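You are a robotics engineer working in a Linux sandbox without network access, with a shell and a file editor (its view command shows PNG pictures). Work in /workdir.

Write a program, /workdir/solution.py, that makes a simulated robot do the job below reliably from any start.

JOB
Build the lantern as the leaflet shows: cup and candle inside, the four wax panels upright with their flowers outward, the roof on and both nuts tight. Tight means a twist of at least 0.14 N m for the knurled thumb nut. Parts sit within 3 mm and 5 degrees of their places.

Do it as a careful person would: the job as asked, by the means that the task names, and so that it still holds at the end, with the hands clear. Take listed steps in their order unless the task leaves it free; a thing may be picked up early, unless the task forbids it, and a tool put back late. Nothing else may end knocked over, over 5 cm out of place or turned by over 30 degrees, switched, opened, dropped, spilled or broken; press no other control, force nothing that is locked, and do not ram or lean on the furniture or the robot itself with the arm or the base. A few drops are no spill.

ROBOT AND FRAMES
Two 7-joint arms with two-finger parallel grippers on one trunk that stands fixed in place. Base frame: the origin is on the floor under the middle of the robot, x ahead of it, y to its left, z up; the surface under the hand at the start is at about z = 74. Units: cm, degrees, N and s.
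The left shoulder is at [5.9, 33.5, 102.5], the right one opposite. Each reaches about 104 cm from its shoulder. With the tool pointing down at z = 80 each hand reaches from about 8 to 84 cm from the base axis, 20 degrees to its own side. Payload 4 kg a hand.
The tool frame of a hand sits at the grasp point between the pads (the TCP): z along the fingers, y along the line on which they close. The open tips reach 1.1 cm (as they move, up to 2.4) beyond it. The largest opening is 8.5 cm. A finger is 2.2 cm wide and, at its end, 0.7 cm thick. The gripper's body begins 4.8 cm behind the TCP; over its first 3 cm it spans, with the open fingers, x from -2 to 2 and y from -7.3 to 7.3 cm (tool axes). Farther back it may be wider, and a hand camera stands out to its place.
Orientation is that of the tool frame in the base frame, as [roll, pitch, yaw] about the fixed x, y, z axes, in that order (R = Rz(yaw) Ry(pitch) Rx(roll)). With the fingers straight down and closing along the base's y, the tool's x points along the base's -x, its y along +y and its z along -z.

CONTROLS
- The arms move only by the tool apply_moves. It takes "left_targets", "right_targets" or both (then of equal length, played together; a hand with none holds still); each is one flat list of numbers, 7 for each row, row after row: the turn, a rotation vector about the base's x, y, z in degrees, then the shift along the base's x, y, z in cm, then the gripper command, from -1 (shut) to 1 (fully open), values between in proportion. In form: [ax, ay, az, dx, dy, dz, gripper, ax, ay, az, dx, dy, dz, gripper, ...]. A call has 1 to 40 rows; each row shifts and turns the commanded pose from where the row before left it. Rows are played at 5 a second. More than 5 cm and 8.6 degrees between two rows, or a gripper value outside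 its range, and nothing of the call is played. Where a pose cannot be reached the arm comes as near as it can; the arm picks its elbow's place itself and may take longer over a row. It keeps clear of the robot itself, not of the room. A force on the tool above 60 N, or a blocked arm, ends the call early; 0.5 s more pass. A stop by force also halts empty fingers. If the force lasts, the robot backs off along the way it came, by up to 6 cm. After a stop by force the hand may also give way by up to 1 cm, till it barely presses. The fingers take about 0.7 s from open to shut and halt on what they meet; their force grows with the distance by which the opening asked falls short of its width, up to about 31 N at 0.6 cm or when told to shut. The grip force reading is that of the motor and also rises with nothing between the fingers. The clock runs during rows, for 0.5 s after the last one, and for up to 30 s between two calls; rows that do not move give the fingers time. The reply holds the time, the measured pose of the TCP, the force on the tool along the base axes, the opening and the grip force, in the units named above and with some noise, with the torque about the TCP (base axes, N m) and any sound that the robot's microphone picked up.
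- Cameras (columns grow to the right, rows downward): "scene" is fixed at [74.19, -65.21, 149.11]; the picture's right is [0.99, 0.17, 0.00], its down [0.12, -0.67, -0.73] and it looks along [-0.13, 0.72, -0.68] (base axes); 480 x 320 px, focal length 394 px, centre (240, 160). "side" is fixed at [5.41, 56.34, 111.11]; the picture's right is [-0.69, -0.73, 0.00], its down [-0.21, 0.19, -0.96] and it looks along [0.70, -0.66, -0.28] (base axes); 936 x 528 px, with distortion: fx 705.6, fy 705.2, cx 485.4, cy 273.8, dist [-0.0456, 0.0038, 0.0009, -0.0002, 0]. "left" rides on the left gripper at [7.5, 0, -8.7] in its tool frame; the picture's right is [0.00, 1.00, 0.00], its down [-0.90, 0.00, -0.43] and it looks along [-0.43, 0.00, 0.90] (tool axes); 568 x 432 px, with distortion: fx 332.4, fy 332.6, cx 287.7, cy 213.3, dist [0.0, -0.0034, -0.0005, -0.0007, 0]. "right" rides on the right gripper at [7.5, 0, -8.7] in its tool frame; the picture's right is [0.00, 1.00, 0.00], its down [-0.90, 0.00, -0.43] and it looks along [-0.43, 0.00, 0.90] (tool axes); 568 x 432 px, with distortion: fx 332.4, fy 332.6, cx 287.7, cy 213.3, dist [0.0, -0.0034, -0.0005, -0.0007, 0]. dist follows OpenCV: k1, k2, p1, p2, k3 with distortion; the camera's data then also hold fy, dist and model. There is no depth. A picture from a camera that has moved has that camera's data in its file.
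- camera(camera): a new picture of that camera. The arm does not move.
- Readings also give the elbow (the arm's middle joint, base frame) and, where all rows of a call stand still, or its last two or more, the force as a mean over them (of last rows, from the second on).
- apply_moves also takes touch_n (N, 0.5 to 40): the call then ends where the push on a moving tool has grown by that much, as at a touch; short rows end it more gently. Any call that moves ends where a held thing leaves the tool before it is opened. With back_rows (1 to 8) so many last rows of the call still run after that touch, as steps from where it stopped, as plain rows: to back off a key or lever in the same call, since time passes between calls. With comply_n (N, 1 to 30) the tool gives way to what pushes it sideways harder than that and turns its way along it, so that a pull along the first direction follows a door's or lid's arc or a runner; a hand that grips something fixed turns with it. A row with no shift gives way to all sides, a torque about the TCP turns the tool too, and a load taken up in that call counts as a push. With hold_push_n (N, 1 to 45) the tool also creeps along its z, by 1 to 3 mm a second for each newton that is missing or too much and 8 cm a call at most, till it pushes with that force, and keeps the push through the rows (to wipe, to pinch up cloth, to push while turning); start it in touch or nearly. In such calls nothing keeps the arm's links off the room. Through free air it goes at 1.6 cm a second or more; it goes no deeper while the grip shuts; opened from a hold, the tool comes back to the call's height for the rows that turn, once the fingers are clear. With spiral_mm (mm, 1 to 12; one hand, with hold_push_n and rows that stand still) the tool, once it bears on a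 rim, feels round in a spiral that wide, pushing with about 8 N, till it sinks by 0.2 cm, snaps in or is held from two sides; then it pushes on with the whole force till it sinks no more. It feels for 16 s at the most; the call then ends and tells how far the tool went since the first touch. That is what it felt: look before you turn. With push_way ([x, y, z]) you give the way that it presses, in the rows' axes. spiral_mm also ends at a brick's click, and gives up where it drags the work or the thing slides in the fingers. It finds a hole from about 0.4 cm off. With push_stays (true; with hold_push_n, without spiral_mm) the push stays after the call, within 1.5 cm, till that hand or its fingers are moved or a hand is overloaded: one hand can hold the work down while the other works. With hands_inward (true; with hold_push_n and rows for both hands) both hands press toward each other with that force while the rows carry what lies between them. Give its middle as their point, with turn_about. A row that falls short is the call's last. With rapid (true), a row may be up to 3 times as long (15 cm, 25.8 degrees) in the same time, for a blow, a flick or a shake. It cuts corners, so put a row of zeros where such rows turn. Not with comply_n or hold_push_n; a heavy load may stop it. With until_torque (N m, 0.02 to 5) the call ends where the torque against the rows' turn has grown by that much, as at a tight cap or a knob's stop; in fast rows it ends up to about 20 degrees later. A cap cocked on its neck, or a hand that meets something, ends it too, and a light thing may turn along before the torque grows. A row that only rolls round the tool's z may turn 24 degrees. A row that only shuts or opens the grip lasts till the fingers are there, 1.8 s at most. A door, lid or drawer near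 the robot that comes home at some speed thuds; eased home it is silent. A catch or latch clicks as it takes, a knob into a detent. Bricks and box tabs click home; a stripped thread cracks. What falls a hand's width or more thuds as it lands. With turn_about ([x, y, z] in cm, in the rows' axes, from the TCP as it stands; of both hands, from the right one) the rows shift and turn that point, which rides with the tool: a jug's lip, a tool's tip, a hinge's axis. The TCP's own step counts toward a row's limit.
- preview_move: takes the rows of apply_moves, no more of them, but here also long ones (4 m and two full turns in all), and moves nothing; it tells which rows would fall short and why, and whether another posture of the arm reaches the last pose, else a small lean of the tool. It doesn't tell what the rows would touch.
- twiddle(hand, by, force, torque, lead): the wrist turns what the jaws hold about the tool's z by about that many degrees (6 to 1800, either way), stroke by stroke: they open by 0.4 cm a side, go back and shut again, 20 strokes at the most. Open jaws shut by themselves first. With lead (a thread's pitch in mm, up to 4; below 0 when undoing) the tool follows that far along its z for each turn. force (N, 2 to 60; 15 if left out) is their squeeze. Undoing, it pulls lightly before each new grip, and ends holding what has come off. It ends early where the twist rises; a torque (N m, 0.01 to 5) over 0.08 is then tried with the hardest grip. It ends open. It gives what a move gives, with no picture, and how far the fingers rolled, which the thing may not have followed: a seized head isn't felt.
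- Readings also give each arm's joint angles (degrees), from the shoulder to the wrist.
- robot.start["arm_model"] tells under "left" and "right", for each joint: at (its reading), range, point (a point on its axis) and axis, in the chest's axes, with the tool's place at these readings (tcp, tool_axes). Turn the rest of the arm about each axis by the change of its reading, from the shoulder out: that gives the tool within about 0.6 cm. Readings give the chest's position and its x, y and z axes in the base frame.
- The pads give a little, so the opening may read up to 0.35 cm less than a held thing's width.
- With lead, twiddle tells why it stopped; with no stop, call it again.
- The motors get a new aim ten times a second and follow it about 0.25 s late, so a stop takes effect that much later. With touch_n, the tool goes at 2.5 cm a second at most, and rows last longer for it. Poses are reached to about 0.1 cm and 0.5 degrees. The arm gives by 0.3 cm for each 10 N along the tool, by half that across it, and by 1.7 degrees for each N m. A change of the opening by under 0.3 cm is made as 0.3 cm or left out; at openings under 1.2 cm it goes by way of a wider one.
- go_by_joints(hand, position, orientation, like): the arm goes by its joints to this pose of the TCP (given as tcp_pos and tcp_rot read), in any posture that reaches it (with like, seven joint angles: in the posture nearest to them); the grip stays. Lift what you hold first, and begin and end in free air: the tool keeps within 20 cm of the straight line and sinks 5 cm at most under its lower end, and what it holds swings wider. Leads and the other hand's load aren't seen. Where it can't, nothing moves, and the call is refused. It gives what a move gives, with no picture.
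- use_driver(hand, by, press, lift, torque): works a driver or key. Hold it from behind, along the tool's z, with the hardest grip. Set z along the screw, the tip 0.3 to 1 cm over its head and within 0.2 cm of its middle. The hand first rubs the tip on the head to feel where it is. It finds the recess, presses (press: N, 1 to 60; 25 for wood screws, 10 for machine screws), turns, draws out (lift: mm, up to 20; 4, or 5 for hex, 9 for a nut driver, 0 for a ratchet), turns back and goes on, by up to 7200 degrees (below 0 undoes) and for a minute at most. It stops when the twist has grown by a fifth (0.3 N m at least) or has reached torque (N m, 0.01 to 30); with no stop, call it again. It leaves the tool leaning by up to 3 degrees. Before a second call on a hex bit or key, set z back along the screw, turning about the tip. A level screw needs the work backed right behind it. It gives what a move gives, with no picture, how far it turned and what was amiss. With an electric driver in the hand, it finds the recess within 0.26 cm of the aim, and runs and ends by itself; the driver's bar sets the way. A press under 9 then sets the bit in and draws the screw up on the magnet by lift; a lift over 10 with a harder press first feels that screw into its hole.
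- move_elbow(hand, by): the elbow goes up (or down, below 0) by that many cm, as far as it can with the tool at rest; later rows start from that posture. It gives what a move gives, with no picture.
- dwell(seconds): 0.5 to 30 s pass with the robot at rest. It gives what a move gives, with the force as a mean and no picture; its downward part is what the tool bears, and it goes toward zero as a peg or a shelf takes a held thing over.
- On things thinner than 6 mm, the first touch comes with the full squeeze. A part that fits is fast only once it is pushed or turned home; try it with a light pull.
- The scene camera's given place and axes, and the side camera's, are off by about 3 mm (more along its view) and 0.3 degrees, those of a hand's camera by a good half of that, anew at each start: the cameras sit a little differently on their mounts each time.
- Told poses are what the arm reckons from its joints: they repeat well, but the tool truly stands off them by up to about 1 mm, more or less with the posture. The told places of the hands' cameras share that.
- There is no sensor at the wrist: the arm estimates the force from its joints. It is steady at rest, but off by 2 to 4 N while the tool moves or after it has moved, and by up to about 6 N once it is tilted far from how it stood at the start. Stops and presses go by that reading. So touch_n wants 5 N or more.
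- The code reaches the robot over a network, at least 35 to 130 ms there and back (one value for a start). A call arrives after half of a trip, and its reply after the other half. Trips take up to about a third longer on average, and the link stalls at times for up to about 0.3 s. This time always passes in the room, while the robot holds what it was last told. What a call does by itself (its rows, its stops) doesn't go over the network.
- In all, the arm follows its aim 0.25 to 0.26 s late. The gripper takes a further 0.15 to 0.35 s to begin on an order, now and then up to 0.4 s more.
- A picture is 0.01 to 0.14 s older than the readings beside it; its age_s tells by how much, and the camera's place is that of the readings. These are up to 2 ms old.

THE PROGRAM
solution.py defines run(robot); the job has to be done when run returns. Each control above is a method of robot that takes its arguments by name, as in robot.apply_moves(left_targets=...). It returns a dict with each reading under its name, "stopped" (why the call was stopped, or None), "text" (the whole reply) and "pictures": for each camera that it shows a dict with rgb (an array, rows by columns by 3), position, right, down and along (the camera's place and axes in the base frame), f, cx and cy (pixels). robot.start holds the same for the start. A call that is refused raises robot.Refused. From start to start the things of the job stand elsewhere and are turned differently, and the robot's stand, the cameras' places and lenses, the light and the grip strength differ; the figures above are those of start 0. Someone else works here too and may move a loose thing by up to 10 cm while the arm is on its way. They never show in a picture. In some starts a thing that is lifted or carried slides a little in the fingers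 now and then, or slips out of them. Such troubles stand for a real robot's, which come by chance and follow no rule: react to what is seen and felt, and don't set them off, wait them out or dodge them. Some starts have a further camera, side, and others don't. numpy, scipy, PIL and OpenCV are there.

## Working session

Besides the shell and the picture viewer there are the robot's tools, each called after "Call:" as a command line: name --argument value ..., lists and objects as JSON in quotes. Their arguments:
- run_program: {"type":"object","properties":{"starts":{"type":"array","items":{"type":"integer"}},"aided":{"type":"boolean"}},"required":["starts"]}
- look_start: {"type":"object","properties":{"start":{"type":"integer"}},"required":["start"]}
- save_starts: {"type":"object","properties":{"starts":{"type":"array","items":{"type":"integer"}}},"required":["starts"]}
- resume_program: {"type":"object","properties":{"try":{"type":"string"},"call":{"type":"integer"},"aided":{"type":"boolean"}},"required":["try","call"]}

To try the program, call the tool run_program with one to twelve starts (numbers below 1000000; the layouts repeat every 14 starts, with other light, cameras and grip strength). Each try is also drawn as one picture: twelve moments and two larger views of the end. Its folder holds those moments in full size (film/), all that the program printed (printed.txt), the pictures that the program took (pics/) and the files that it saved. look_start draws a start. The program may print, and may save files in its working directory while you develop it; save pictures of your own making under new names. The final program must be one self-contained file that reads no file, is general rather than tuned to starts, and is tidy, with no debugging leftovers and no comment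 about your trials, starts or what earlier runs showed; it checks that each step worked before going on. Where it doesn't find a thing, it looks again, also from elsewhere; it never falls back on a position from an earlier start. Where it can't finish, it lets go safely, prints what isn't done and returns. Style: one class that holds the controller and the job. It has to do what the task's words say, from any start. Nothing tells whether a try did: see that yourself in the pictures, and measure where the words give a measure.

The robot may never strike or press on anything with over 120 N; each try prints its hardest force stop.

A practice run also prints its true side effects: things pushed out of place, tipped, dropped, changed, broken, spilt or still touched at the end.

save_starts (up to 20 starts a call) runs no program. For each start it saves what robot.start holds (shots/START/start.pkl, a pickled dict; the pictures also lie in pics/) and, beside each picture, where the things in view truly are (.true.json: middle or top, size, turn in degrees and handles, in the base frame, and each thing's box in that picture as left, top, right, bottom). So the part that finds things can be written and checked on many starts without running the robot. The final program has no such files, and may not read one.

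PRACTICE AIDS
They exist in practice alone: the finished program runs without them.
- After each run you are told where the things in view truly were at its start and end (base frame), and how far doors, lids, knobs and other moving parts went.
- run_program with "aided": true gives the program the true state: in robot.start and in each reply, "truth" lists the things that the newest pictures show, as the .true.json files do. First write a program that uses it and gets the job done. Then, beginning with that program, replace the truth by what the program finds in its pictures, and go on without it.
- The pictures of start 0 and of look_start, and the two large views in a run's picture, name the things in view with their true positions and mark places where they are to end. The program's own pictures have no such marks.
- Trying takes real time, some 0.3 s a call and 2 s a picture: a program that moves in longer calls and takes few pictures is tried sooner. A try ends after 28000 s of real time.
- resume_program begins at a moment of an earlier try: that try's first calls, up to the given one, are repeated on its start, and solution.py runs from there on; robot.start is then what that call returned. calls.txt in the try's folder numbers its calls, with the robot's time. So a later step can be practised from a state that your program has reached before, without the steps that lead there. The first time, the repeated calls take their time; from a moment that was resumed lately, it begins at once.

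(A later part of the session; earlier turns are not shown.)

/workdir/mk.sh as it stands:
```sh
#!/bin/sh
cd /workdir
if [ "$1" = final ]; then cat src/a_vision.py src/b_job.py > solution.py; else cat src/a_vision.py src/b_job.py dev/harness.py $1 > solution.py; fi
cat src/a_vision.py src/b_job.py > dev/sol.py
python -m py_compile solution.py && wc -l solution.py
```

```bash
cd /workdir; cat src/a_vision.py | sed -n 330,620p; cat dev/harness.py
```

```text
    pixels = cv2.blur(rgb, (5, 5))[::4, ::4].reshape(-1, 3)
    pixels = pixels[pixels[:, 2] > 0.6 * np.percentile(pixels[:, 2], 80)]
    blueness = (pixels[:, 2] - pixels[:, 0]) / (pixels[:, 2] + pixels[:, 0] + 1)
    table = np.median(pixels[blueness >= np.percentile(blueness, 65)], 0)
    return rgb * (COLOURS[TABLE] / np.maximum(table, 1))


def colour_maps(rgb):
    """For each colour name, how well each pixel fits it, from 0 to 1."""
    red, green, blue = np.moveaxis(cv2.GaussianBlur(rgb, (0, 0), 0.6), -1, 0)
    light = (red + green + blue) / COLOURS[TABLE].sum()
    warmth = (red - blue) / (red + blue + 20)
    yellow = (green - blue) / (green + blue + 20)
    free = ramp(light, 0.4, 0.52) * ramp(-warmth, 0.05, 0.1)
    warm, gold, dim = ramp(yellow, 0.06, 0.16), ramp(yellow, 0.24, 0.38), ramp(-light, -0.7, -0.52)
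    pale = ramp(light, 0.6, 0.8) * ramp(warmth, -0.08, -0.03) * ramp(-warmth, -0.24, -0.17)
    return {'free': free, 'solid': 1 - free, 'warm': warm, 'pale': pale, 'gold': gold,
            'timber': np.maximum(warm, pale), 'blue': ramp(-warmth, 0.12, 0.165),
            'dark': dim * ramp(-warmth, -0.2, -0.1) * (1 - free),
            'red': ramp((red - green) / (red + green + 20), 0.15, 0.3) * ramp(-yellow, -0.08, 0.0)}


def make_view(picture, tool, mount, opening):
    """A hand camera's picture with its pose; mount corrects the camera's nominal place on the tool."""
    rgb = balanced(picture['rgb'])
    return Record(rgb=rgb, tones=tones(rgb), maps=None, screens=[], T=tool @ CAMERA @ mount, tool=tool,
                  opening=opening, focal=np.array([picture['f'], picture.get('fy', picture['f'])]),
                  centre=np.array([picture['cx'], picture['cy']]) - 0.5, lens=picture.get('dist', np.zeros(5)))


def altered(view, **changes):
    return Record(**{**vars(view), 'maps': None, **changes})


def hand_in(view):
    return moved(joined(pads_shape(view.opening), links_shape(view.opening)), view.tool)


def project(view, points):
    local = (points - view.T[:3, 3]) @ view.T[:3, :3]
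    depth = np.maximum(local[..., 2], 1e-3)
    x, y = np.clip(local[..., 0] / depth, -3, 3), np.clip(local[..., 1] / depth, -3, 3)
    k1, k2, p1, p2 = view.lens[:4]
    r2 = np.minimum(x * x + y * y, 2)
    scale = 1 + k1 * r2 + k2 * r2 * r2
    return np.stack([x * scale + 2 * p1 * x * y + p2 * (r2 + 2 * x * x),
                     y * scale + 2 * p2 * x * y + p1 * (r2 + 2 * y * y)], -1) * view.focal + view.centre


def sample(image, pixels):
    """The image's values at a two-dimensional array of pixel places; zero outside."""
    return cv2.remap(image, pixels.astype(np.float32), None, cv2.INTER_LINEAR)


def maps_of(view):
    """The view's colour maps, blanked where the hand or a screening shape hides the table; 'seen' marks the rest."""
    if view.maps is None:
        height, width = view.rgb.shape[:2]
        columns, rows = np.meshgrid(np.arange(2, width, 4), np.arange(2, height, 4))
        rays = np.c_[(np.c_[columns.ravel(), rows.ravel()] - view.centre) / view.focal, np.ones(rows.size)]
        ways = [cast(shape, view.T[:3, 3], put(view.T, rays))[0] for shape in (hand_in(view), *view.screens)]
        clear = np.isinf(ways).all(0).reshape(rows.shape)
        seen = cv2.erode(cv2.resize(clear.astype(np.float32), (width, height)), np.ones((9, 9), np.uint8))
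        view.maps = {name: fits * seen for name, fits in colour_maps(view.rgb).items()}
        view.maps['seen'] = seen
    return view.maps


def floor_grid(centre, span, step):
    """A square grid of points on the table."""
    axis = np.arange(-round(span / step), round(span / step) + 1) * step
    return np.stack(np.meshgrid(centre[0] + axis, centre[1] + axis, [TABLE_Z], indexing='ij'), -1)[:, :, 0]


def evidence(views, colour, points):
    """How well points fit a colour: free space needs one view that sees the table, a solid needs them all."""
    pixels = [project(view, points) for view in views]
    fits = np.array([sample(maps_of(view)[colour], at) for view, at in zip(views, pixels)])
    seen = np.sum([sample(maps_of(view)['seen'], at) for view, at in zip(views, pixels)], 0)
    unseen = np.maximum(1 - seen, 0)
    return (fits.max(0) if colour == 'free' else fits.sum(0) / np.maximum(seen, 1)) + 0.35 * unseen


def likeness(views, kind, T):
    """How well a thing's own colours show where it would be in this pose, from 0 to 1."""
    return min((evidence(views, colour, put(T, at_height(points, z))[None]).mean()
                for colour, z, points in KINDS[kind].probes if colour != 'free'), default=0.0)


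def table_outline(views):
    """The lines (x, y, offset) that bound the largest stretch of blue table in the views."""
    grid = floor_grid((66, 0), 46, 0.5)
    blue = cv2.blur(evidence(views, 'blue', grid), (3, 3)) > 0.55
    labels, _ = label(binary_opening(blue, np.ones((5, 5))))
    return ConvexHull(grid[labels == 1 + np.bincount(labels.ravel())[1:].argmax()][:, :2]).equations


def search(views, kind, centre, span, step=0.4):
    """The likeliest standing places of a kind of thing around a centre, as (score, pose), the best first."""
    probes, period = KINDS[kind].probes, KINDS[kind].period
    border = int(max(norm(points, axis=1).max() for _, _, points in probes) / step) + 2
    grid = floor_grid(centre, span + border * step, step)
    layers = [evidence(views, colour, grid + z * UP).astype(np.float32) for colour, z, _ in probes]
    size = len(grid) - 2 * border
    best, best_yaw = np.zeros((size, size)), np.zeros((size, size))
    for yaw in np.arange(0, period or 1, 3 if kind == 'leaflet' else 5):
        score = 1.0
        for layer, (_, _, points) in zip(layers, probes):
            cells = np.round(points @ pose(turn=yaw * UP)[:2, :2].T / step).astype(int) + border
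            score = score * (0.02 + sum(layer[i:i + size, j:j + size] for i, j in cells) / len(cells))
        best_yaw[score > best] = yaw
        best = np.maximum(best, score)
    best = cv2.GaussianBlur(best, (0, 0), 0.7) ** (1 / len(probes))
    places = grid[border:-border, border:-border]
    found = []
    for _ in range(5):
        cell = np.unravel_index(best.argmax(), best.shape)
        found.append((best[cell], pose(places[cell], best_yaw[cell] * UP)))
        best[norm(places - places[cell], axis=2) < max(2.0, 0.6 * KINDS[kind].radius)] = 0
    return found


def outline(view, shape, around):
    """Visible points on the shape's edges where two stuffs meet in the picture."""
    eye = view.T[:3, 3]
    start, end, normal_a, normal_b = shape.edges.transpose(1, 0, 2)
    front_a, front_b = np.sum((eye - start) * normal_a, 1) > 0, np.sum((eye - start) * normal_b, 1) > 0
    shown = (front_a != front_b) | (front_a & (np.sum(normal_a * normal_b, 1) < 0.7))
    start, end = start[shown], end[shown]
    lengths = norm(project(view, start) - project(view, end), axis=1)
    counts = np.clip(np.round(lengths / 3), lengths > 0.5, 100).astype(int)
    edge = np.repeat(np.arange(len(counts)), counts)
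    share = (np.arange(len(edge)) - np.repeat(np.cumsum(counts) - counts, counts) + 0.5) / counts[edge]
    points = start[edge] + (end - start)[edge] * share[:, None]
    across = np.cross((end - start)[edge], points - eye)
    across *= (norm(points - eye, axis=1) / norm(across, axis=1) / view.focal[0])[:, None]
    scene = joined(shape, *around)
    pixels = project(view, points)
    keep = np.all((pixels > 5) & (pixels < np.array(view.rgb.shape[1::-1]) - 6), 1)
    keep[keep] = cast(scene, eye, points[keep])[0] > 0.998
    points, across, pixels = points[keep], across[keep], pixels[keep]
    far_a, a, b, far_b = [cast(scene, eye, points + k * across)[1] for k in (-2.5, -0.05, 0.05, 2.5)]
    keep = (a == far_a) & (b == far_b) & (a != b) & (a != UNKNOWN) & (b != UNKNOWN)
    keep &= norm(TONES[a] - TONES[b], axis=1) > 0.6
    normals = project(view, points + across) - pixels
    normals /= norm(normals, axis=1)[:, None]
    return Record(points=points[keep], pixels=pixels[keep], normals=normals[keep],
                  contrast=(TONES[b] - TONES[a])[keep])


def find_edges(view, line, reach):
    """For each outline point the nearest fitting edge in the picture, and whether there is one."""
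    if not len(line.points):
        return line.pixels, np.zeros(0, bool)
    pitch = 0.25
    offsets = np.arange(-reach - 3, reach + 3.01, pitch)
    pixels = line.pixels[:, None] + offsets[:, None] * line.normals[:, None]
    index = np.arange(len(pixels))

    def slope(profiles, direction):
        along = np.einsum('ijk,ik->ij', profiles, direction) / (np.sum(direction ** 2, 1)[:, None] + 1e-6)
        return gaussian_filter1d(along, 0.7 / pitch, axis=1, order=1, mode='nearest') / pitch

    rough = slope(sample(view.tones, pixels), line.contrast)
    peaks = (rough >= np.roll(rough, 1, 1)) & (rough >= np.roll(rough, -1, 1)) & (np.abs(offsets) <= reach)
    strength = rough * peaks * (1 - 0.4 * (offsets / reach) ** 2)
    peak = np.clip(strength.argmax(1), 8, len(offsets) - 9)
    colours = sample(view.rgb, pixels)
    fine = slope(colours, colours[index, peak + 7] - colours[index, peak - 7])
    top = np.where(np.abs(offsets - offsets[peak, None]) <= 1, fine, -np.inf).argmax(1)
    before, at, after = fine[index, top - 1], fine[index, top], fine[index, top + 1]
    shift = offsets[top] + pitch * np.clip(0.5 * (before - after) / np.minimum(before - 2 * at + after, -1e-9), -1, 1)
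    return line.pixels + shift[:, None] * line.normals, strength.max(1) > 0.06


def align(trace, slack, reaches):
    """Finds the small motions (shift, turn) that lay outlines on the edges in their pictures.

    trace(*motions) lists (view, outline, locate), where locate(*other_motions) gives the outline's pixels.
    slack holds, for each motion, the expected sizes of its six components. Returns the motions as poses,
    the share of the outline that lies on edges, and the number of outline points.
    """
    def motions(x):
        return [pose(part[:3], part[3:]) for part in x.reshape(-1, 6)]

    slack = np.maximum(np.ravel(slack), 1e-4)
    x, units, support, count = np.zeros(len(slack)), np.eye(len(slack)), 0.0, 0
    for reach in reaches:
        marks = [(line, locate, *find_edges(view, line, reach)) for view, line, locate in trace(*motions(x))]
        count = sum(len(line.points) for line, *_ in marks)
        if count < 8:
            return motions(x), 0.0, count

        def misses(x):
            tried = motions(x)
            return np.concatenate([np.sum((locate(*tried) - edges) * line.normals, 1)[found]
                                   for line, locate, edges, found in marks])

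        miss = misses(x)
        change = np.stack([(misses(x + 1e-3 * unit) - miss) / 1e-3 for unit in units], 1) * slack
        for _ in range(4):
            weighted = change.T / (1 + (miss / (0.25 * reach)) ** 2) / max(0.25 * reach, 0.8) ** 2
            x = x - slack * np.linalg.solve(weighted @ change + units, weighted @ miss + x / slack)
            miss = misses(x)
        support = np.sum(np.exp(-miss ** 2 / 2)) / count
    return motions(x), support, count


def fit(views, shape, T, slack, around=(), pivot=None, reaches=(12, 6, 3, 2)):
    """Refines a shape's pose. slack is in the axes of pivot (the pose itself if left out)."""
    pivot = T if pivot is None else pivot
    local = inv(pivot) @ T

    def trace(motion):
        for view in views:
            line = outline(view, moved(shape, pivot @ motion @ local), [hand_in(view), *around])
            points = put(inv(pivot @ motion), line.points)
            yield view, line, lambda other, v=view, p=points: project(v, put(pivot @ other, p))

    (motion,), support, count = align(trace, [slack], reaches)
    return Record(T=pivot @ motion @ local, support=support, count=count)


def best_fit(views, shape, starts, slack, around, pivot=None):
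    return max((fit(views, shape, T, slack, around, pivot) for T in starts), key=attrgetter('support'))


def fit_posture(views, kind, T, around):
    """Whether a part near this pose stands or how it has fallen, as its kind and its fit."""
    ranked = []
    for posture in (kind, *FALLEN[kind]):
        for yaw in range(0, KINDS[posture].period or 1, 30):
            match = fit(views, KINDS[posture].shape, T @ pose(turn=yaw * UP), (1, 1, 0, 0, 0, 15), around)
            mark = likeness(views, posture, match.T) if posture != kind else 0
            ranked.append((match.support + max(mark - 0.3, 0), posture, match))
    return max(ranked, key=itemgetter(0))[1:]


def fit_mount(views, shape, T, slack, around=()):
    """How a camera truly sits on its hand, from views of a shape whose own pose has this slack."""
    def trace(mount, motion):
        for view in views:
            line = outline(altered(view, T=view.T @ mount), moved(shape, T @ motion), [hand_in(view), *around])
            points = put(inv(T @ motion), line.points)
            yield view, line, lambda a, b, v=view, p=points: project(v, put(v.T @ inv(a) @ inv(v.T) @ T @ b, p))

    (mount, motion), support, _ = align(trace, [(0.2, 0.2, 0.3, 0.25, 0.25, 0.25), slack], (14, 8, 4, 2, 2))
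    return Record(mount=mount, T=T @ motion, support=support)


def panel_slide(view, T):
    """How far a held panel is below this pose. Seen edge-on, it ends at the first step in colour past the pads."""
    corners = put(inv(view.tool) @ T, [(x, 0, PANEL_HEIGHT) for x in (-PANEL_HALF, PANEL_HALF)])
    x, _, depth = min(corners, key=itemgetter(0))
    depths = tip_reach(view.opening) - np.arange(0.6, 3.3, 0.02)
    strip = np.stack(np.meshgrid(x, np.linspace(-0.15, 0.15, 9), depths), -1)[:, 0]
    profile = tones(sample(view.rgb, project(view, put(view.tool, strip))).mean(0)) * [0.5, 3, 0.5]
    steps = norm(gaussian_filter1d(profile, 4.5, 0, 1, mode='nearest'), axis=1)
    clear = np.flatnonzero(steps > 0.028)
    return depths[clear[0] + steps[clear[0]:clear[0] + 20].argmax()] - depth if len(clear) else 0.0


def flower_share(views, T, side, around):
    """How much of a panel's face (side is -1 or 1 along its y) is coloured, and how many pixels show it."""
    xs, zs = np.meshgrid(np.linspace(-2.8, 2.8, 15), np.linspace(3.6, 6.2, 8))
    points = put(T, np.c_[xs.ravel(), np.full(xs.size, 0.26 * side), zs.ravel()])
    coloured = area = 0.0
    for view in views:
        eye = view.T[:3, 3]
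        rays = eye - points
        facing = side * rays @ T[:3, 1] / norm(rays, axis=1)
        pixels = project(view, points)[None]
        shown = (facing > 0.2) & (sample(maps_of(view)['seen'], pixels)[0] > 0.9)
        shown &= cast(joined(*around), eye, points)[0] > 0.99
        weight = shown * 0.15 * facing * (view.focal[0] / norm(rays, axis=1)) ** 2
        red, green, blue = np.log(sample(view.rgb, pixels)[0] + 12).T
        coloured += weight @ ((red - green > 0.2) | (blue - green > 0.15))
        area += weight.sum()
    return coloured / max(area, 1), area


def spot_contrast(view, points, inner, outer):
    """For each point of a level face, how much the colour within inner differs from the ring at outer."""
    def colours(radius):
        ring = points[:, None] + at_height(circle(radius, count=8), 0)
        return sample(view.rgb, project(view, ring))

    seen = sample(maps_of(view)['seen'], project(view, points)[None])[0] > 0.9
    return seen * norm(colours(inner).mean(1) - np.median(colours(outer), 1), axis=1)


# ---- dev harness (not part of the final program)
import pickle, traceback, time as _time
np.set_printoptions(suppress=True, linewidth=200, precision=2)
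_LOG = open('log.txt', 'w'); _VIEWS = []; _B = [None]; _N = [0]
_SH={'lantern frame':'frame','candle cup':'cup','votive candle':'candle','flower wax panel':'panel','lantern roof':'roof','knurled thumb nut':'nut','slotted panel block':'block','lantern leaflet':'leaflet'}
def _w(*a):
    print(*a, file=_LOG); _LOG.flush()
def _f(a):
    if isinstance(a, np.ndarray) and a.shape == (4, 4):
        return f'<{a[:3,3]} y{bearing(a[:3,0]):.1f} t{min(tilt_of(a),180-tilt_of(a)):.1f}>'
    if isinstance(a, Record): return 'rec'
    if isinstance(a, (list, tuple)) and a and isinstance(a[0], Record): return f'{len(a)} recs'
    if isinstance(a, float): return f'{a:.2f}'
    if callable(a): return 'fn'
    return str(a)
_fit0 = fit
def fit(views, shape, T, slack, *a, **k):
    r = _fit0(views, shape, T, slack, *a, **k)
    kind = next((n for n, q in KINDS.items() if q.shape is shape), 'other')
    _w(f'      fit {kind} sup {r.support:.2f} n {r.count} d {r.T[:3,3]-T[:3,3]} r {turn_of(r.T@inv(T))} -> {_f(r.T)}')
    return r
_fm0 = fit_mount
def fit_mount(*a):
    r = _fm0(*a); _w(f'      mount sup {r.support:.2f} {r.mount[:3,3]} {turn_of(r.mount)} frame {_f(r.T)}'); return r
class _Robot:
    def __init__(s, robot): s._r = robot; s.start = robot.start
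    def __getattr__(s, name):
        f = getattr(s._r, name)
        if not callable(f) or name == 'Refused': return f
        def g(**k):
            r = f(**k); _N[0] += 1
            if name == 'camera':
                b = _B[0]; tr = r.get('truth') or []
                tr = tr['things'] if isinstance(tr, dict) else tr
                _VIEWS.append(dict(hand=k['camera'], picture=r['pictures'][k['camera']], readings={q: v for q, v in b.readings.items() if q not in ('pictures', 'truth')},
                                   things={n: b.where(n) for n in b.things}, carriers={n: t.carrier for n, t in b.things.items()}, mount=dict(b.mount), truth=tr, call=_N[0]))
                _w(f'    #{_N[0]} VIEW {len(_VIEWS)-1}', ' '.join(f"{_SH.get(t['name'])}{t['centre']}y{t['yaw']:.0f}" + (f"t{t['tilt']}" if t.get('tilt') else '') for t in tr))
            else:
                h = k.get('hand') or ('left' if 'left_targets' in k else 'right')
                n = len(k.get(h + '_targets', [])) // 7
                if h + '_tcp_pos' in r:
                    _w(f"    #{_N[0]} {name[:5]} {h[0]} n{n} t{r['clock']} p{r[h+'_tcp_pos']} r{r[h+'_tcp_rot']} F{r[h+'_wrist_force']} w{r[h+'_gripper_width']} g{r[h+'_gripper_force']} J3,7 {r[h+'_joint angles'][2]},{r[h+'_joint angles'][6]}", 'TOUCH' if 'as was asked' in (r['stopped'] or '') else (r['stopped'] or '')[:250], f"L{_f(_B[0].where(_B[0].load(h)) if 0 else pose(r[h+'_tcp_pos'], Rotation.from_euler('xyz', r[h+'_tcp_rot'], degrees=True).as_rotvec(degrees=True)) @ _B[0].things[_B[0].load(h)].local)}" if _B[0].load(h) else '')
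                extra = [l for l in r['text'].split('\n') if not l.startswith(('left_', 'right_', 'clock', 'chest', 'stopped in row', 'left joints', 'right joints'))]
                if extra: _w('        TEXT', ' | '.join(extra)[:900])
            return r
        return g
def _trace(name):
    f = getattr(LanternBuilder, name)
    def g(self, *a, **k):
        _w(f'  > {name}', *[_f(x) for x in a])
        try: r = f(self, *a, **k)
        except Trouble as e:
            _w(f'  ! {name}: {e}'); raise
        if r is not None and not isinstance(r, (list, Record)): _w(f'  < {name}', _f(r))
        return r
    setattr(LanternBuilder, name, g)
for _n in ('survey', 'pick', 'shift', 'seat', 'install', 'let_go', 'tighten', 'ready_frame', 'calibrate', 'put_back', 'inspect', 'set_down', 'tip', 'find_dropped'):
    if hasattr(LanternBuilder, _n): _trace(_n)
SETBACKS = 5
_ps0 = panel_slide
def panel_slide(*a):
    r = _ps0(*a); _w(f'      slide {r:.2f}'); return r
_fs0 = flower_share
def flower_share(*a):
    r = _fs0(*a); _w(f'      flowers side {a[2]} {r[0]:.2f} area {r[1]:.0f}'); return r
_insp = LanternBuilder.inspect
def _inspect(self, hand, name, seat):
    try: _insp(self, hand, name, seat)
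    finally:
        if name in self.things:
            er = inv(seat) @ self.things[name].local; c = KINDS[kind_of(name)].height / 2 * UP
            _w(f'  INSPECT {name} {put(er, c) - c} {turn_of(er)}')
LanternBuilder.inspect = _inspect
def _verdict(robot):
    seen = {}
    for cam in ('scene',):
        tr = robot.camera(camera=cam).get('truth') or []
        tr = tr['things'] if isinstance(tr, dict) else tr
    _w('FINAL', ' '.join(f"{_SH.get(t['name'])}{t['centre']}y{t['yaw']:.0f}" + (f"t{t['tilt']}" if t.get('tilt') else '') for t in tr))
def run(robot):
    b = _B[0] = LanternBuilder(_Robot(robot)); t = _time.process_time()
    try: b.build()
    except Exception:
        _w(traceback.format_exc()); print(traceback.format_exc()[-400:])
    _verdict(robot)
    _w('END', b.done, 'cpu', _time.process_time() - t, {n: _f(b.where(n)) for n in b.things})
    for v in _VIEWS:
        v['picture'] = dict(v['picture']); v['picture']['rgb'] = cv2.imencode('.png', v['picture']['rgb'])[1]
    pickle.dump(_VIEWS, open('views.pkl', 'wb'))
_fp0 = fit_posture
def fit_posture(*a):
    global fit
    f = fit; fit = _fit0
    try: r = _fp0(*a)
    finally: fit = f
    _w(f'      POSTURE {r[0]} sup {r[1].support:.2f} {_f(r[1].T)}'); return r
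```

```bash
cd /workdir; awk 'length>120 {print FILENAME": "FNR}' src/*.py; ./mk.sh; cat dev/summ.py | head -60; cat dev/lg.sh dev/lt.sh; df -h /workdir | tail -1; du -sh runs
```

```text
src/b_job.py: 735
1526 solution.py
import sys,glob,re
for d in sorted(sum([glob.glob(f'/workdir/runs/{a}*') for a in sys.argv[1:]],[])):
    L=open(d+'/log.txt').read().split('\n'); out=[]; cur=None; low=[]
    for i,l in enumerate(L):
        if l.startswith('  > seat'): cur=[prev,0,None]; out.append(cur)
        if l.startswith('  > pick'): prev=l.split()[3][:4]+l.split()[2][0].upper()
        if l.startswith('  > shift'): out.append(['SHIFT-'+l.split()[2][:4],-1,None])
        if l.startswith('  > survey'): out.append(['SURVEY',-1,None]); cur=None
        if l.startswith('  > let_go') or l.startswith('  > tighten'): cur=None
        if cur and 'VIEW' in l: cur[1]+=1
        m=re.search(r'L<\[ *\S+ +\S+ +(\S+) *\]',l)
        if cur and m: cur[2]=m.group(1)
        m=re.search(r'fit (\w+) sup (\S+) n (\d+)',l)
        if m and float(m.group(2))<0.6 and not any('VIEW' not in q and 'fit' not in q for q in []): low.append(f'{m.group(1)[:4]}{m.group(2)}')
        if l.startswith('  ! ') and not L[i-1].startswith('  ! '): out.append(['!!'+l[4:70],-1,None])
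        if 'heard' in l: out.append(['HEARD'+l.split('heard:')[1][:12],-1,None])
    print(d.split('/')[-1],' '.join(a+(f'x{n}' if n>1 else '')+(f'@{z[1:]}' if z else '') for a,n,z in out),'| low:',*low[:12])
#!/bin/sh
# lg.sh RUNPREFIX  : compact log
sed -e 's/\(VIEW [0-9]*\) .*/\1/' -e 's/  */ /g' -e 's/, /,/g' /workdir/runs/$1*/log.txt
#!/bin/sh
# lt.sh RUN : log with only nut/candle truth, without posture fits
sed -e 's/\(VIEW [0-9]*\) .*\(candle[^ ]* [^ ]* [^ ]*\) .*roof[^ ]* [^ ]* [^ ]*/\1 \2/' -e 's/\(VIEW [0-9]*\) .*roof[^ ]* [^ ]* [^ ]*/\1/' -e 's/block\[.*//' -e 's/  */ /g' -e 's/, /,/g' -e 's/ apply / /' /workdir/runs/$1*/log.txt | grep -v "fit \(frame\|block\|roof\|cup\)\|flowers\|^ fit *$"
/dev/vda        252G  4.3G   77G   6% /
2.4G	runs
```

Call:
run_program --starts '[244,245,246,247,248,249,250,251,252,253,254,255]' --aided true

```text
start 244: the program ran to its end; ended at 815 s after 264 calls; force stops 0; side effects: none; picture: runs/020_start244/film.png
truly, at the start (base frame, cm): lantern frame middle [59.8, 3.0, 79.0], turned -142.0 degrees; candle cup middle [70.6, -33.9, 75.1], turned 144.0 degrees; votive candle middle [55.1, -9.6, 76.7], turned 21.0 degrees; flower wax panel middle [46.4, 7.8, 78.2], turned -37.0 degrees; flower wax panel middle [49.3, 11.7, 78.2], turned -37.0 degrees; flower wax panel middle [52.2, 15.5, 78.2], turned -37.0 degrees; flower wax panel middle [55.0, 19.4, 78.2], turned -37.0 degrees; lantern roof middle [74.1, -11.3, 76.3], turned -90.0 degrees; knurled thumb nut middle [52.6, -15.1, 74.8], turned -120.0 degrees; knurled thumb nut middle [66.5, -23.7, 74.8], turned -75.0 degrees; slotted panel block middle [50.7, 13.6, 75.0], turned -37.0 degrees; lantern leaflet middle [78.9, 19.3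, 87.3], turned -45.0 degrees
truly, at the end (base frame, cm): lantern frame middle [59.9, 3.1, 79.0], turned -141.0 degrees; candle cup middle [59.9, 3.1, 76.0], turned -177.0 degrees; votive candle middle [59.8, 3.2, 77.8], turned 30.0 degrees; flower wax panel middle [56.5, 0.3, 79.0], turned -52.0 degrees; flower wax panel middle [62.6, -0.4, 79.0], turned 39.0 degrees; flower wax panel middle [57.1, 6.6, 79.0], turned -141.0 degrees; flower wax panel middle [63.3, 5.8, 79.0], turned 128.0 degrees; lantern roof middle [59.9, 3.0, 85.0], turned -141.0 degrees; knurled thumb nut middle [60.6, 9.5, 83.8], turned -119.0 degrees; knurled thumb nut middle [59.1, -3.4, 83.8], turned -80.0 degrees; slotted panel block middle [50.7, 13.6, 75.0], turned -37.0 degrees; lantern leaflet middle [78.9, 19.3, 87.3], turned -45.0 degrees
The lantern is built.

start 245: the program ran to its end; ended at 1073 s after 418 calls; force stops 0; side effects: none; picture: runs/020_start245/film.png
truly, at the start (base frame, cm): lantern frame middle [73.3, 15.5, 79.0], turned 173.0 degrees; candle cup middle [61.2, -9.4, 75.1], turned 131.0 degrees; votive candle middle [56.1, 6.5, 76.7], turned 137.0 degrees; flower wax panel middle [47.2, 15.6, 78.2], turned -55.0 degrees; flower wax panel middle [51.1, 18.4, 78.2], turned -55.0 degrees; flower wax panel middle [55.1, 21.2, 78.2], turned -55.0 degrees; flower wax panel middle [59.0, 23.9, 78.2], turned -55.0 degrees; lantern roof middle [86.8, -3.5, 76.3], turned -44.0 degrees; knurled thumb nut middle [92.3, 4.7, 74.8], turned -58.0 degrees; knurled thumb nut middle [69.5, -4.5, 74.8], turned 137.0 degrees; slotted panel block middle [53.1, 19.8, 75.0], turned -55.0 degrees
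truly, at the end (base frame, cm): lantern frame middle [64.4, 11.5, 79.0], turned -142.0 degrees; candle cup middle [64.5, 11.5, 76.0], turned 125.0 degrees; votive candle middle [64.5, 11.4, 77.8], turned 54.0 degrees; flower wax panel middle [61.0, 8.8, 79.0], turned -52.0 degrees; flower wax panel middle [67.1, 8.0, 79.0], turned 38.0 degrees; flower wax panel middle [61.8, 15.0, 79.0], turned -142.0 degrees; flower wax panel middle [67.9, 14.2, 79.0], turned 128.0 degrees; lantern roof middle [64.5, 11.6, 85.0], turned 38.0 degrees; knurled thumb nut middle [63.6, 5.1, 83.8], turned -28.0 degrees; knurled thumb nut middle [65.2, 18.0, 83.8], turned 119.0 degrees; slotted panel block middle [53.1, 19.8, 75.0], turned -55.0 degrees
Setback: the panel 3 slipped out of the fingers.
Setback: the nut 2 slipped out of the fingers.
The lantern is built.

start 246: the program ran to its end; ended at 807 s after 281 calls; force stops 0; side effects: none; picture: runs/020_start246/film.png
truly, at the start (base frame, cm): lantern frame middle [66.2, 1.8, 79.0], turned 83.0 degrees; candle cup middle [41.9, 6.2, 75.1], turned 57.0 degrees; votive candle middle [72.1, -22.9, 76.7], turned -30.0 degrees; flower wax panel middle [45.3, 15.9, 78.2], turned -43.0 degrees; flower wax panel middle [48.5, 19.4, 78.2], turned -43.0 degrees; flower wax panel middle [51.8, 22.9, 78.2], turned -43.0 degrees; flower wax panel middle [55.1, 26.4, 78.2], turned -43.0 degrees; lantern roof middle [84.1, -4.1, 76.3], turned -153.0 degrees; knurled thumb nut middle [71.8, 13.5, 74.8], turned -114.0 degrees; knurled thumb nut middle [60.6, 12.0, 74.8], turned 73.0 degrees; slotted panel block middle [50.2, 21.2, 75.0], turned -43.0 degrees; lantern leaflet middle [88.8, 24.3, 87.3],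 turned -48.0 degrees
truly, at the end (base frame, cm): lantern frame middle [57.8, 0.9, 79.0], turned 82.0 degrees; candle cup middle [57.8, 0.9, 76.0], turned 125.0 degrees; votive candle middle [57.8, 0.9, 77.8], turned -53.0 degrees; flower wax panel middle [57.2, -3.5, 79.0], turned -8.0 degrees; flower wax panel middle [53.5, 1.5, 79.0], turned -98.0 degrees; flower wax panel middle [62.2, 0.4, 79.0], turned 82.0 degrees; flower wax panel middle [58.4, 5.3, 79.0], turned 173.0 degrees; lantern roof middle [57.8, 1.0, 85.0], turned -98.0 degrees; knurled thumb nut middle [53.8, 6.1, 83.8], turned -135.0 degrees; knurled thumb nut middle [61.8, -4.3, 83.8], turned -16.0 degrees; slotted panel block middle [50.2, 21.2, 75.0], turned -43.0 degrees
The lantern is built.

start 247: the program ran to its end; ended at 792 s after 273 calls; force stops 0; side effects: none; picture: runs/020_start247/film.png
truly, at the start (base frame, cm): lantern frame middle [61.0, -22.5, 79.0], turned -133.0 degrees; candle cup middle [59.9, -6.6, 75.1], turned 62.0 degrees; votive candle middle [63.1, 6.4, 76.7], turned 1.0 degrees; flower wax panel middle [39.1, 11.1, 78.2], turned -73.0 degrees; flower wax panel middle [43.7, 12.5, 78.2], turned -73.0 degrees; flower wax panel middle [48.3, 13.8, 78.2], turned -73.0 degrees; flower wax panel middle [52.9, 15.2, 78.2], turned -73.0 degrees; lantern roof middle [74.9, -14.1, 76.3], turned -110.0 degrees; knurled thumb nut middle [64.9, -0.5, 74.8], turned 128.0 degrees; knurled thumb nut middle [54.4, -3.7, 74.8], turned 168.0 degrees; slotted panel block middle [46.0, 13.2, 75.0], turned -73.0 degrees; lantern leaflet middle [80.1, 18.0, 87.3], turned -39.0 degrees
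truly, at the end (base frame, cm): lantern frame middle [44.5, -6.8, 79.0], turned -146.0 degrees; candle cup middle [44.5, -6.8, 76.0], turned 97.0 degrees; votive candle middle [44.5, -6.9, 77.8], turned -26.0 degrees; flower wax panel middle [40.9, -9.2, 79.0], turned -56.0 degrees; flower wax panel middle [42.1, -3.1, 79.0], turned -146.0 degrees; flower wax panel middle [46.9, -10.4, 79.0], turned 34.0 degrees; flower wax panel middle [48.1, -4.2, 79.0], turned 124.0 degrees; lantern roof middle [44.4, -6.7, 85.0], turned 34.0 degrees; knurled thumb nut middle [43.2, -13.2, 83.8], turned 104.0 degrees; knurled thumb nut middle [45.7, -0.4, 83.8], turned 145.0 degrees; slotted panel block middle [46.0, 13.2, 75.0], turned -73.0 degrees; lantern leaflet middle [80.1, 18.0, 87.3], turned -39.0 degrees
The lantern is built.

start 248: the program ran to its end; ended at 854 s after 303 calls; force stops 0; side effects: none; picture: runs/020_start248/film.png
truly, at the start (base frame, cm): lantern frame middle [69.5, 10.2, 79.0], turned -56.0 degrees; candle cup middle [63.2, -0.3, 75.1], turned 58.0 degrees; votive candle middle [72.3, -19.8, 76.7], turned -61.0 degrees; flower wax panel middle [51.7, 19.2, 78.2], turned -58.0 degrees; flower wax panel middle [55.8, 21.8, 78.2], turned -58.0 degrees; flower wax panel middle [59.8, 24.3, 78.2], turned -58.0 degrees; flower wax panel middle [63.9, 26.9, 78.2], turned -58.0 degrees; lantern roof middle [87.9, -5.8, 76.3], turned -56.0 degrees; knurled thumb nut middle [49.1, 1.6, 74.8], turned -13.0 degrees; knurled thumb nut middle [81.3, 4.2, 74.8], turned -36.0 degrees; slotted panel block middle [57.8, 23.0, 75.0], turned -58.0 degrees; lantern leaflet middle [86.7, 27.8, 87.3], turned -52.0 degrees
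truly, at the end (base frame, cm): lantern frame middle [63.6, 12.7, 79.0], turned -56.0 degrees; candle cup middle [63.6, 12.6, 76.0], turned 33.0 degrees; votive candle middle [63.7, 12.6, 77.8], turned -86.0 degrees; flower wax panel middle [60.0, 10.2, 79.0], turned -56.0 degrees; flower wax panel middle [66.1, 9.0, 79.0], turned 34.0 degrees; flower wax panel middle [61.0, 16.4, 79.0], turned -146.0 degrees; flower wax panel middle [67.3, 15.2, 79.0], turned 124.0 degrees; lantern roof middle [63.6, 12.6, 85.0], turned -56.0 degrees; knurled thumb nut middle [57.2, 13.9, 83.8], turned -51.0 degrees; knurled thumb nut middle [70.0, 11.5, 83.8], turned -51.0 degrees; slotted panel block middle [57.8, 23.0, 75.0], turned -58.0 degrees
Setback: the nut 1 is no longer where it was.
The lantern is built.

start 249: the program ran to its end; ended at 792 s after 268 calls; force stops 0; side effects: none; picture: runs/020_start249/film.png
truly, at the start (base frame, cm): lantern frame middle [67.7, 5.3, 79.0], turned -129.0 degrees; candle cup middle [80.1, -8.3, 75.1], turned 64.0 degrees; votive candle middle [57.6, -13.8, 76.7], turned 85.0 degrees; flower wax panel middle [40.2, -1.7, 78.2], turned -36.0 degrees; flower wax panel middle [43.0, 2.2, 78.2], turned -36.0 degrees; flower wax panel middle [45.9, 6.0, 78.2], turned -36.0 degrees; flower wax panel middle [48.7, 9.9, 78.2], turned -36.0 degrees; lantern roof middle [72.3, -28.7, 76.3], turned -138.0 degrees; knurled thumb nut middle [56.6, -6.3, 74.8], turned 98.0 degrees; knurled thumb nut middle [69.2, -8.1, 74.8], turned -153.0 degrees; slotted panel block middle [44.5, 4.1, 75.0], turned -36.0 degrees; lantern leaflet middle [77.1, 25.7, 87.3], turned -51.0 degrees
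truly, at the end (base frame, cm): lantern frame middle [60.8, 4.2, 79.0], turned -115.0 degrees; candle cup middle [60.8, 4.2, 76.0], turned 85.0 degrees; votive candle middle [60.7, 4.2, 77.8], turned 135.0 degrees; flower wax panel middle [62.6, 8.2, 79.0], turned 155.0 degrees; flower wax panel middle [64.7, 2.3, 79.0], turned 65.0 degrees; flower wax panel middle [59.0, 0.2, 79.0], turned -25.0 degrees; flower wax panel middle [56.8, 6.1, 79.0], turned -115.0 degrees; lantern roof middle [60.8, 4.2, 85.0], turned -115.0 degrees; knurled thumb nut middle [58.5, 10.3, 83.8], turned 154.0 degrees; knurled thumb nut middle [63.0, -1.9, 83.8], turned -87.0 degrees; lantern leaflet middle [77.1, 25.7, 87.3], turned -51.0 degrees; slotted panel block middle [44.5, 4.1, 75.0], turned -36.0 degrees
The lantern is built.

start 250: the program ran to its end; ended at 886 s after 315 calls; force stops 0; side effects: none; picture: runs/020_start250/film.png
truly, at the start (base frame, cm): lantern frame middle [70.5, 1.1, 79.0], turned 30.0 degrees; candle cup middle [86.8, -17.9, 75.1], turned -159.0 degrees; votive candle middle [55.2, -7.3, 76.7], turned -57.0 degrees; flower wax panel middle [50.6, 13.1, 78.2], turned -36.0 degrees; flower wax panel middle [53.4, 17.0, 78.2], turned -36.0 degrees; flower wax panel middle [56.3, 20.8, 78.2], turned -36.0 degrees; flower wax panel middle [59.1, 24.7, 78.2], turned -36.0 degrees; lantern roof middle [90.3, -4.4, 76.3], turned -28.0 degrees; knurled thumb nut middle [56.6, -13.4, 74.8], turned 119.0 degrees; knurled thumb nut middle [71.9, -15.5, 74.8], turned 112.0 degrees; slotted panel block middle [54.8, 18.9, 75.0], turned -36.0 degrees; lantern leaflet middle [81.4, 30.2, 87.3], turned -51.0 degrees
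truly, at the end (base frame, cm): lantern frame middle [61.0, 4.3, 79.0], turned 44.0 degrees; candle cup middle [61.0, 4.3, 76.0], turned -114.0 degrees; votive candle middle [61.0, 4.2, 77.8], turned 0.0 degrees; flower wax panel middle [57.9, 1.3, 79.0], turned -46.0 degrees; flower wax panel middle [64.0, 1.1, 79.0], turned 44.0 degrees; flower wax panel middle [58.0, 7.6, 79.0], turned -136.0 degrees; flower wax panel middle [64.2, 7.3, 79.0], turned 134.0 degrees; lantern roof middle [61.1, 4.3, 85.0], turned 44.0 degrees; knurled thumb nut middle [60.9, -2.2, 83.8], turned 121.0 degrees; knurled thumb nut middle [61.1, 10.8, 83.8], turned 158.0 degrees; slotted panel block middle [54.8, 18.9, 75.0], turned -36.0 degrees; lantern leaflet middle [81.4, 30.2, 87.3], turned -51.0 degrees
Setback: the roof is no longer where it was.
The lantern is built.

start 251: the program ran to its end; ended at 772 s after 263 calls; force stops 0; side effects: none; picture: runs/020_start251/film.png
truly, at the start (base frame, cm): lantern frame middle [56.1, -13.9, 79.0], turned 39.0 degrees; candle cup middle [72.4, -7.3, 75.1], turned 3.0 degrees; votive candle middle [61.3, -1.6, 76.7], turned 10.0 degrees; flower wax panel middle [40.0, 3.4, 78.2], turned -56.0 degrees; flower wax panel middle [44.0, 6.0, 78.2], turned -56.0 degrees; flower wax panel middle [48.0, 8.7, 78.2], turned -56.0 degrees; flower wax panel middle [52.0, 11.4, 78.2], turned -56.0 degrees; lantern roof middle [74.1, -21.6, 76.3], turned 131.0 degrees; knurled thumb nut middle [70.9, 12.7, 74.8], turned -162.0 degrees; knurled thumb nut middle [48.6, 25.9, 74.8], turned 2.0 degrees; slotted panel block middle [46.0, 7.4, 75.0], turned -56.0 degrees; lantern leaflet middle [82.6, 24.5, 87.3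], turned -50.0 degrees
truly, at the end (base frame, cm): lantern frame middle [56.0, -13.8, 79.0], turned 39.0 degrees; candle cup middle [56.1, -13.8, 76.0], turned 40.0 degrees; votive candle middle [56.1, -13.8, 77.8], turned 18.0 degrees; flower wax panel middle [53.3, -10.3, 79.0], turned -141.0 degrees; flower wax panel middle [59.5, -11.1, 79.0], turned 129.0 degrees; flower wax panel middle [58.8, -17.2, 79.0], turned 39.0 degrees; flower wax panel middle [52.7, -16.6, 79.0], turned -51.0 degrees; lantern roof middle [56.1, -13.8, 85.0], turned 39.0 degrees; knurled thumb nut middle [55.3, -20.3, 83.8], turned 152.0 degrees; knurled thumb nut middle [56.8, -7.4, 83.8], turned -61.0 degrees; slotted panel block middle [45.9, 7.3, 75.0], turned -56.0 degrees; lantern leaflet middle [82.6, 24.5, 87.3], turned -50.0 degrees
The lantern is built.

start 252: the program ran to its end; ended at 907 s after 319 calls; force stops 0; side effects: none; picture: runs/020_start252/film.png
truly, at the start (base frame, cm): lantern frame middle [67.8, 8.7, 79.0], turned -160.0 degrees; candle cup middle [64.6, -17.5, 75.1], turned 61.0 degrees; votive candle middle [71.1, -21.2, 76.7], turned -114.0 degrees; flower wax panel middle [51.1, 16.0, 78.2], turned -40.0 degrees; flower wax panel middle [54.1, 19.6, 78.2], turned -40.0 degrees; flower wax panel middle [57.2, 23.3, 78.2], turned -40.0 degrees; flower wax panel middle [60.3, 27.0, 78.2], turned -40.0 degrees; lantern roof middle [83.4, -9.5, 76.3], turned -53.0 degrees; knurled thumb nut middle [59.7, -4.6, 74.8], turned 74.0 degrees; knurled thumb nut middle [79.6, 0.6, 74.8], turned -45.0 degrees; slotted panel block middle [55.7, 21.5, 75.0], turned -40.0 degrees; lantern leaflet middle [80.9, 29.8, 87.3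], turned -40.0 degrees
truly, at the end (base frame, cm): lantern frame middle [61.5, 5.3, 79.0], turned -115.0 degrees; candle cup middle [61.5, 5.4, 76.0], turned 126.0 degrees; votive candle middle [61.5, 5.4, 77.8], turned -64.0 degrees; flower wax panel middle [59.7, 1.4, 79.0], turned -25.0 degrees; flower wax panel middle [57.6, 7.3, 79.0], turned -115.0 degrees; flower wax panel middle [65.5, 3.4, 79.0], turned 64.0 degrees; flower wax panel middle [63.4, 9.4, 79.0], turned 155.0 degrees; lantern roof middle [61.5, 5.4, 85.0], turned -116.0 degrees; knurled thumb nut middle [59.3, 11.5, 83.8], turned 113.0 degrees; knurled thumb nut middle [63.7, -0.8, 83.8], turned 27.0 degrees; slotted panel block middle [55.7, 21.5, 75.0], turned -40.0 degrees; lantern leaflet middle [80.9, 29.8, 87.3], turned -40.0 degrees
Setback: the panel 1 slipped out of the fingers.
The lantern is built.

start 253: the program ran to its end; ended at 889 s after 312 calls; force stops 0; side effects: none; picture: runs/020_start253/film.png
truly, at the start (base frame, cm): lantern frame middle [70.0, 4.1, 79.0], turned 109.0 degrees; candle cup middle [67.8, -17.2, 75.1], turned -165.0 degrees; votive candle middle [73.5, -12.5, 76.7], turned -127.0 degrees; flower wax panel middle [45.8, 6.6, 78.2], turned -37.0 degrees; flower wax panel middle [48.7, 10.5, 78.2], turned -37.0 degrees; flower wax panel middle [51.6, 14.3, 78.2], turned -37.0 degrees; flower wax panel middle [54.5, 18.1, 78.2], turned -37.0 degrees; lantern roof middle [88.5, -16.5, 76.3], turned 117.0 degrees; knurled thumb nut middle [76.2, -20.4, 74.8], turned -16.0 degrees; knurled thumb nut middle [51.5, -10.4, 74.8], turned -89.0 degrees; slotted panel block middle [50.2, 12.4, 75.0], turned -37.0 degrees
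truly, at the end (base frame, cm): lantern frame middle [57.7, -1.5, 79.0], turned 137.0 degrees; candle cup middle [57.8, -1.4, 76.0], turned -109.0 degrees; votive candle middle [57.8, -1.4, 77.8], turned -95.0 degrees; flower wax panel middle [54.8, -4.7, 79.0], turned -43.0 degrees; flower wax panel middle [61.0, -4.4, 79.0], turned 47.0 degrees; flower wax panel middle [54.5, 1.5, 79.0], turned -133.0 degrees; flower wax panel middle [60.7, 1.7, 79.0], turned 137.0 degrees; lantern roof middle [57.8, -1.4, 85.0], turned 137.0 degrees; knurled thumb nut middle [64.2, -1.2, 83.8], turned -5.0 degrees; knurled thumb nut middle [51.2, -1.7, 83.8], turned -144.0 degrees; slotted panel block middle [50.2, 12.4, 75.0], turned -37.0 degrees
Setback: the cup is no longer where it was.
The lantern is built.

start 254: the program ran to its end; ended at 785 s after 254 calls; force stops 0; side effects: none; picture: runs/020_start254/film.png
truly, at the start (base frame, cm): lantern frame middle [56.0, 0.9, 79.0], turned 135.0 degrees; candle cup middle [62.3, 18.0, 75.1], turned 93.0 degrees; votive candle middle [54.0, -15.1, 76.7], turned 150.0 degrees; flower wax panel middle [39.8, 2.4, 78.2], turned -39.0 degrees; flower wax panel middle [42.8, 6.2, 78.2], turned -39.0 degrees; flower wax panel middle [45.8, 9.9, 78.2], turned -39.0 degrees; flower wax panel middle [48.8, 13.7, 78.2], turned -39.0 degrees; lantern roof middle [70.8, -4.2, 76.3], turned -139.0 degrees; knurled thumb nut middle [59.5, 26.9, 74.8], turned 136.0 degrees; knurled thumb nut middle [65.1, 5.2, 74.8], turned 59.0 degrees; slotted panel block middle [44.3, 8.0, 75.0], turned -39.0 degrees
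truly, at the end (base frame, cm): lantern frame middle [56.0, 0.9, 79.0], turned 135.0 degrees; candle cup middle [56.0, 0.9, 76.0], turned 63.0 degrees; votive candle middle [56.0, 1.0, 77.8], turned 180.0 degrees; flower wax panel middle [59.2, -2.1, 79.0], turned 45.0 degrees; flower wax panel middle [52.9, -2.2, 79.0], turned -45.0 degrees; flower wax panel middle [52.8, 4.1, 79.0], turned -135.0 degrees; flower wax panel middle [59.1, 4.0, 79.0], turned 135.0 degrees; lantern roof middle [56.0, 0.9, 85.0], turned 135.0 degrees; knurled thumb nut middle [49.5, 0.9, 83.8], turned 66.0 degrees; knurled thumb nut middle [62.5, 1.0, 83.8], turned -22.0 degrees; slotted panel block middle [44.3, 8.1, 75.0], turned -39.0 degrees
The lantern is built.

start 255: the program ran to its end; ended at 858 s after 301 calls; force stops 0; side effects: none; picture: runs/020_start255/film.png
truly, at the start (base frame, cm): lantern frame middle [60.0, 0.0, 79.0], turned -58.0 degrees; candle cup middle [71.6, -29.1, 75.1], turned -77.0 degrees; votive candle middle [71.2, 5.1, 76.7], turned 126.0 degrees; flower wax panel middle [49.4, 10.1, 78.2], turned -28.0 degrees; flower wax panel middle [51.7, 14.3, 78.2], turned -28.0 degrees; flower wax panel middle [53.9, 18.5, 78.2], turned -28.0 degrees; flower wax panel middle [56.2, 22.8, 78.2], turned -28.0 degrees; lantern roof middle [79.3, -13.0, 76.3], turned 161.0 degrees; knurled thumb nut middle [34.5, 4.5, 74.8], turned 148.0 degrees; knurled thumb nut middle [46.3, -6.6, 74.8], turned -38.0 degrees; slotted panel block middle [52.8, 16.4, 75.0], turned -28.0 degrees; lantern leaflet middle [84.0, 20.3, 87.3], turned -50.0 degrees
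truly, at the end (base frame, cm): lantern frame middle [57.2, -1.3, 79.0], turned -57.0 degrees; candle cup middle [57.2, -1.3, 76.0], turned -44.0 degrees; votive candle middle [57.2, -1.4, 77.8], turned 68.0 degrees; flower wax panel middle [53.5, -3.7, 79.0], turned -58.0 degrees; flower wax panel middle [59.5, -5.0, 79.0], turned 33.0 degrees; flower wax panel middle [54.8, 2.4, 79.0], turned -147.0 degrees; flower wax panel middle [60.9, 1.0, 79.0], turned 123.0 degrees; lantern roof middle [57.2, -1.2, 85.0], turned 123.0 degrees; knurled thumb nut middle [63.5, -2.7, 83.8], turned 118.0 degrees; knurled thumb nut middle [50.8, 0.1, 83.8], turned 28.0 degrees; slotted panel block middle [52.8, 16.4, 75.0], turned -28.0 degrees; lantern leaflet middle [84.0, 20.3, 87.3], turned -50.0 degrees
Setback: the nut 2 is no longer where it was.
The lantern is built.
```

```bash
cd /workdir; python dev/summ.py 020; grep -h "INSPECT" runs/020_*/log.txt | python -c "
import sys,re,numpy as np,collections
d=collections.defaultdict(list)
for l in sys.stdin:
    k=l.split()[1]; v=[float(x) for x in re.findall(r'-?\d+\.\d*',l.split('[',1)[1])]
    d[k].append((np.linalg.norm(v[:3]),np.linalg.norm(v[3:])))
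for k,v in d.items(): print(k,len(v),np.mean(v,0).round(2),np.max(v,0).round(2))
"; grep -h "twidd" runs/020_*/log.txt | sed 's/.*J3,7//' | cut -d' ' -f3- | cut -c1-110 | sort | uniq -c | sort -rn | head
```

```text
020_start244 SURVEY cupR@4.93 candR@5.18 paneL@5.4 paneL@5.43 paneL@5.41 paneL@5.37 SHIFT-roof roofR@2.66 nutR@3.59 nutR@3.59 | low: bloc0.51 bloc0.50 roof0.31 nut0.08 nut0.08
020_start245 SURVEY SHIFT-fram cupL@4.91 candL@5.18 paneL@5.93 paneL@3.98 !!seat: the panel 3 slipped out of the fingers SURVEY paneL@5.4 paneL@5.58 paneL@5.42 SHIFT-roof roofL@2.66 SHIFT-nut nutL@3.54 SHIFT-nut nutL@5.17 !!seat: the nut 2 slipped out of the fingers SURVEY SHIFT-topp SURVEY SHIFT-topp SURVEY nutL@3.6 | low: bloc0.48 cup0.53 bloc0.51 cup0.54 fram0.57 fram0.58 bloc0.58 roof0.51 nut0.58
020_start246 SURVEY SHIFT-fram cupL@4.9 candR@5.16 paneL@5.42 paneL@5.71 paneL@5.4 paneL@5.43 SHIFT-roof roofR@2.7 nutL@3.6 nutL@3.58 | low: bloc0.47 bloc0.47 cup0.24 roof0.15 roof0.32 roof0.31 nut0.03
020_start247 SURVEY SHIFT-fram cupR@4.88 candL@5.18 paneL@5.34 paneR@5.39 paneL@5.36 paneL@5.42 SHIFT-roof roofR@2.68 nutR@3.54 nutR@3.58 | low: bloc0.48 roof0.13 roof0.31 roof0.37 nut0.14 nut0.11
020_start248 SURVEY SHIFT-fram cupL@4.91 SHIFT-cand candL@5.18 paneL@5.39 paneL@5.41 paneL@5.38 paneL@5.42 SHIFT-roof roofL@2.7 !!pick: the nut 1 is no longer where it was SURVEY nutL@3.62 SHIFT-nut nutL@3.58 | low: bloc0.57 fram0.58 cand0.25 fram0.59 roof0.19 roof0.11 roof0.29 nut0.00 nut0.55 nut0.55 nut0.33 nut0.50
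020_start249 SURVEY SHIFT-fram SHIFT-cup cupR@4.93 candR@5.14 paneL@5.38 paneL@5.38 paneL@5.39 paneL@5.38 roofR@2.71 nutR@3.58 nutL@3.6 | low: bloc0.55 cup0.59 cup0.48 cup0.50 cup0.47 cup0.58 nut0.05 nut0.08
020_start250 SURVEY SHIFT-fram SHIFT-cup cupR@4.89 candL@5.18 paneL@5.4 paneL@5.45 paneL@5.39 paneL@5.43 SHIFT-roof !!pick: the roof is no longer where it was SURVEY SHIFT-roof roofR@2.71 nutR@3.59 SHIFT-nut nutL@3.59 | low: bloc0.44 bloc0.46 roof0.02 roof0.11 roof0.12 roof0.34 nut0.17
020_start251 SURVEY SHIFT-cup cupR@4.92 candR@5.19 paneR@5.41 paneR@5.39 paneR@5.39 paneR@5.38 roofR@2.67 nutL@3.64 SHIFT-nut nutR@3.6 | low: bloc0.50 cup0.55 cup0.40 pane0.48 roof0.20 nut0.19 nut0.04
020_start252 SURVEY SHIFT-fram cupR@4.9 candR@5.15 paneL@5.42 paneL@5.41 paneL@5.47 paneL@3.97 !!seat: the panel 1 slipped out of the fingers SURVEY paneL@5.39 SHIFT-roof roofR@2.71 nutL@3.62 SHIFT-nut nutR@3.59 | low: bloc0.49 cup0.58 bloc0.49 cup0.59 cup0.44 cup0.48 cup0.49 cup0.40 bloc0.57 nut0.57 nut0.59 nut0.36
020_start253 SURVEY SHIFT-fram !!pick: the cup is no longer where it was SURVEY cupR@4.93 SHIFT-cand candR@5.13 paneL@5.39 paneR@5.74 paneL@5.41 paneL@5.41 SHIFT-roof roofR@2.71 nutR@3.57 SHIFT-nut nutR@3.59 | low: bloc0.53 cup0.53 cup0.00 bloc0.47 cup0.56 cup0.37 nut0.12 nut0.27
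020_start254 SURVEY cupL@4.89 candR@5.18 paneL@5.38 paneL@5.39 paneR@5.41 paneL@5.41 SHIFT-roof roofR@2.7 nutL@3.59 nutL@3.6 | low: bloc0.55 roof0.25 nut0.54 nut0.11 nut0.50 nut0.06
020_start255 SURVEY SHIFT-fram cupR@5.06 SHIFT-cand candL@5.17 paneL@5.38 paneL@5.45 paneL@5.4 paneL@5.44 SHIFT-roof roofR@2.65 !!pick: the nut 2 is no longer where it was SURVEY nutL@3.61 nutR@3.61 | low: fram0.56 bloc0.47 cup0.41 roof0.18 roof0.33 nut0.00 nut0.28
cup 12 [0.16 0.55] [0.28 0.9 ]
candle 12 [0.2  0.43] [0.3  0.61]
panel 48 [0.08 0.41] [0.19 0.8 ]
roof 12 [0.14 0.52] [0.2  0.68]
nut 24 [0.11 0.53] [0.21 1.07]
     49  
     48 the twist at the wrist rose to the torque asked for 
```

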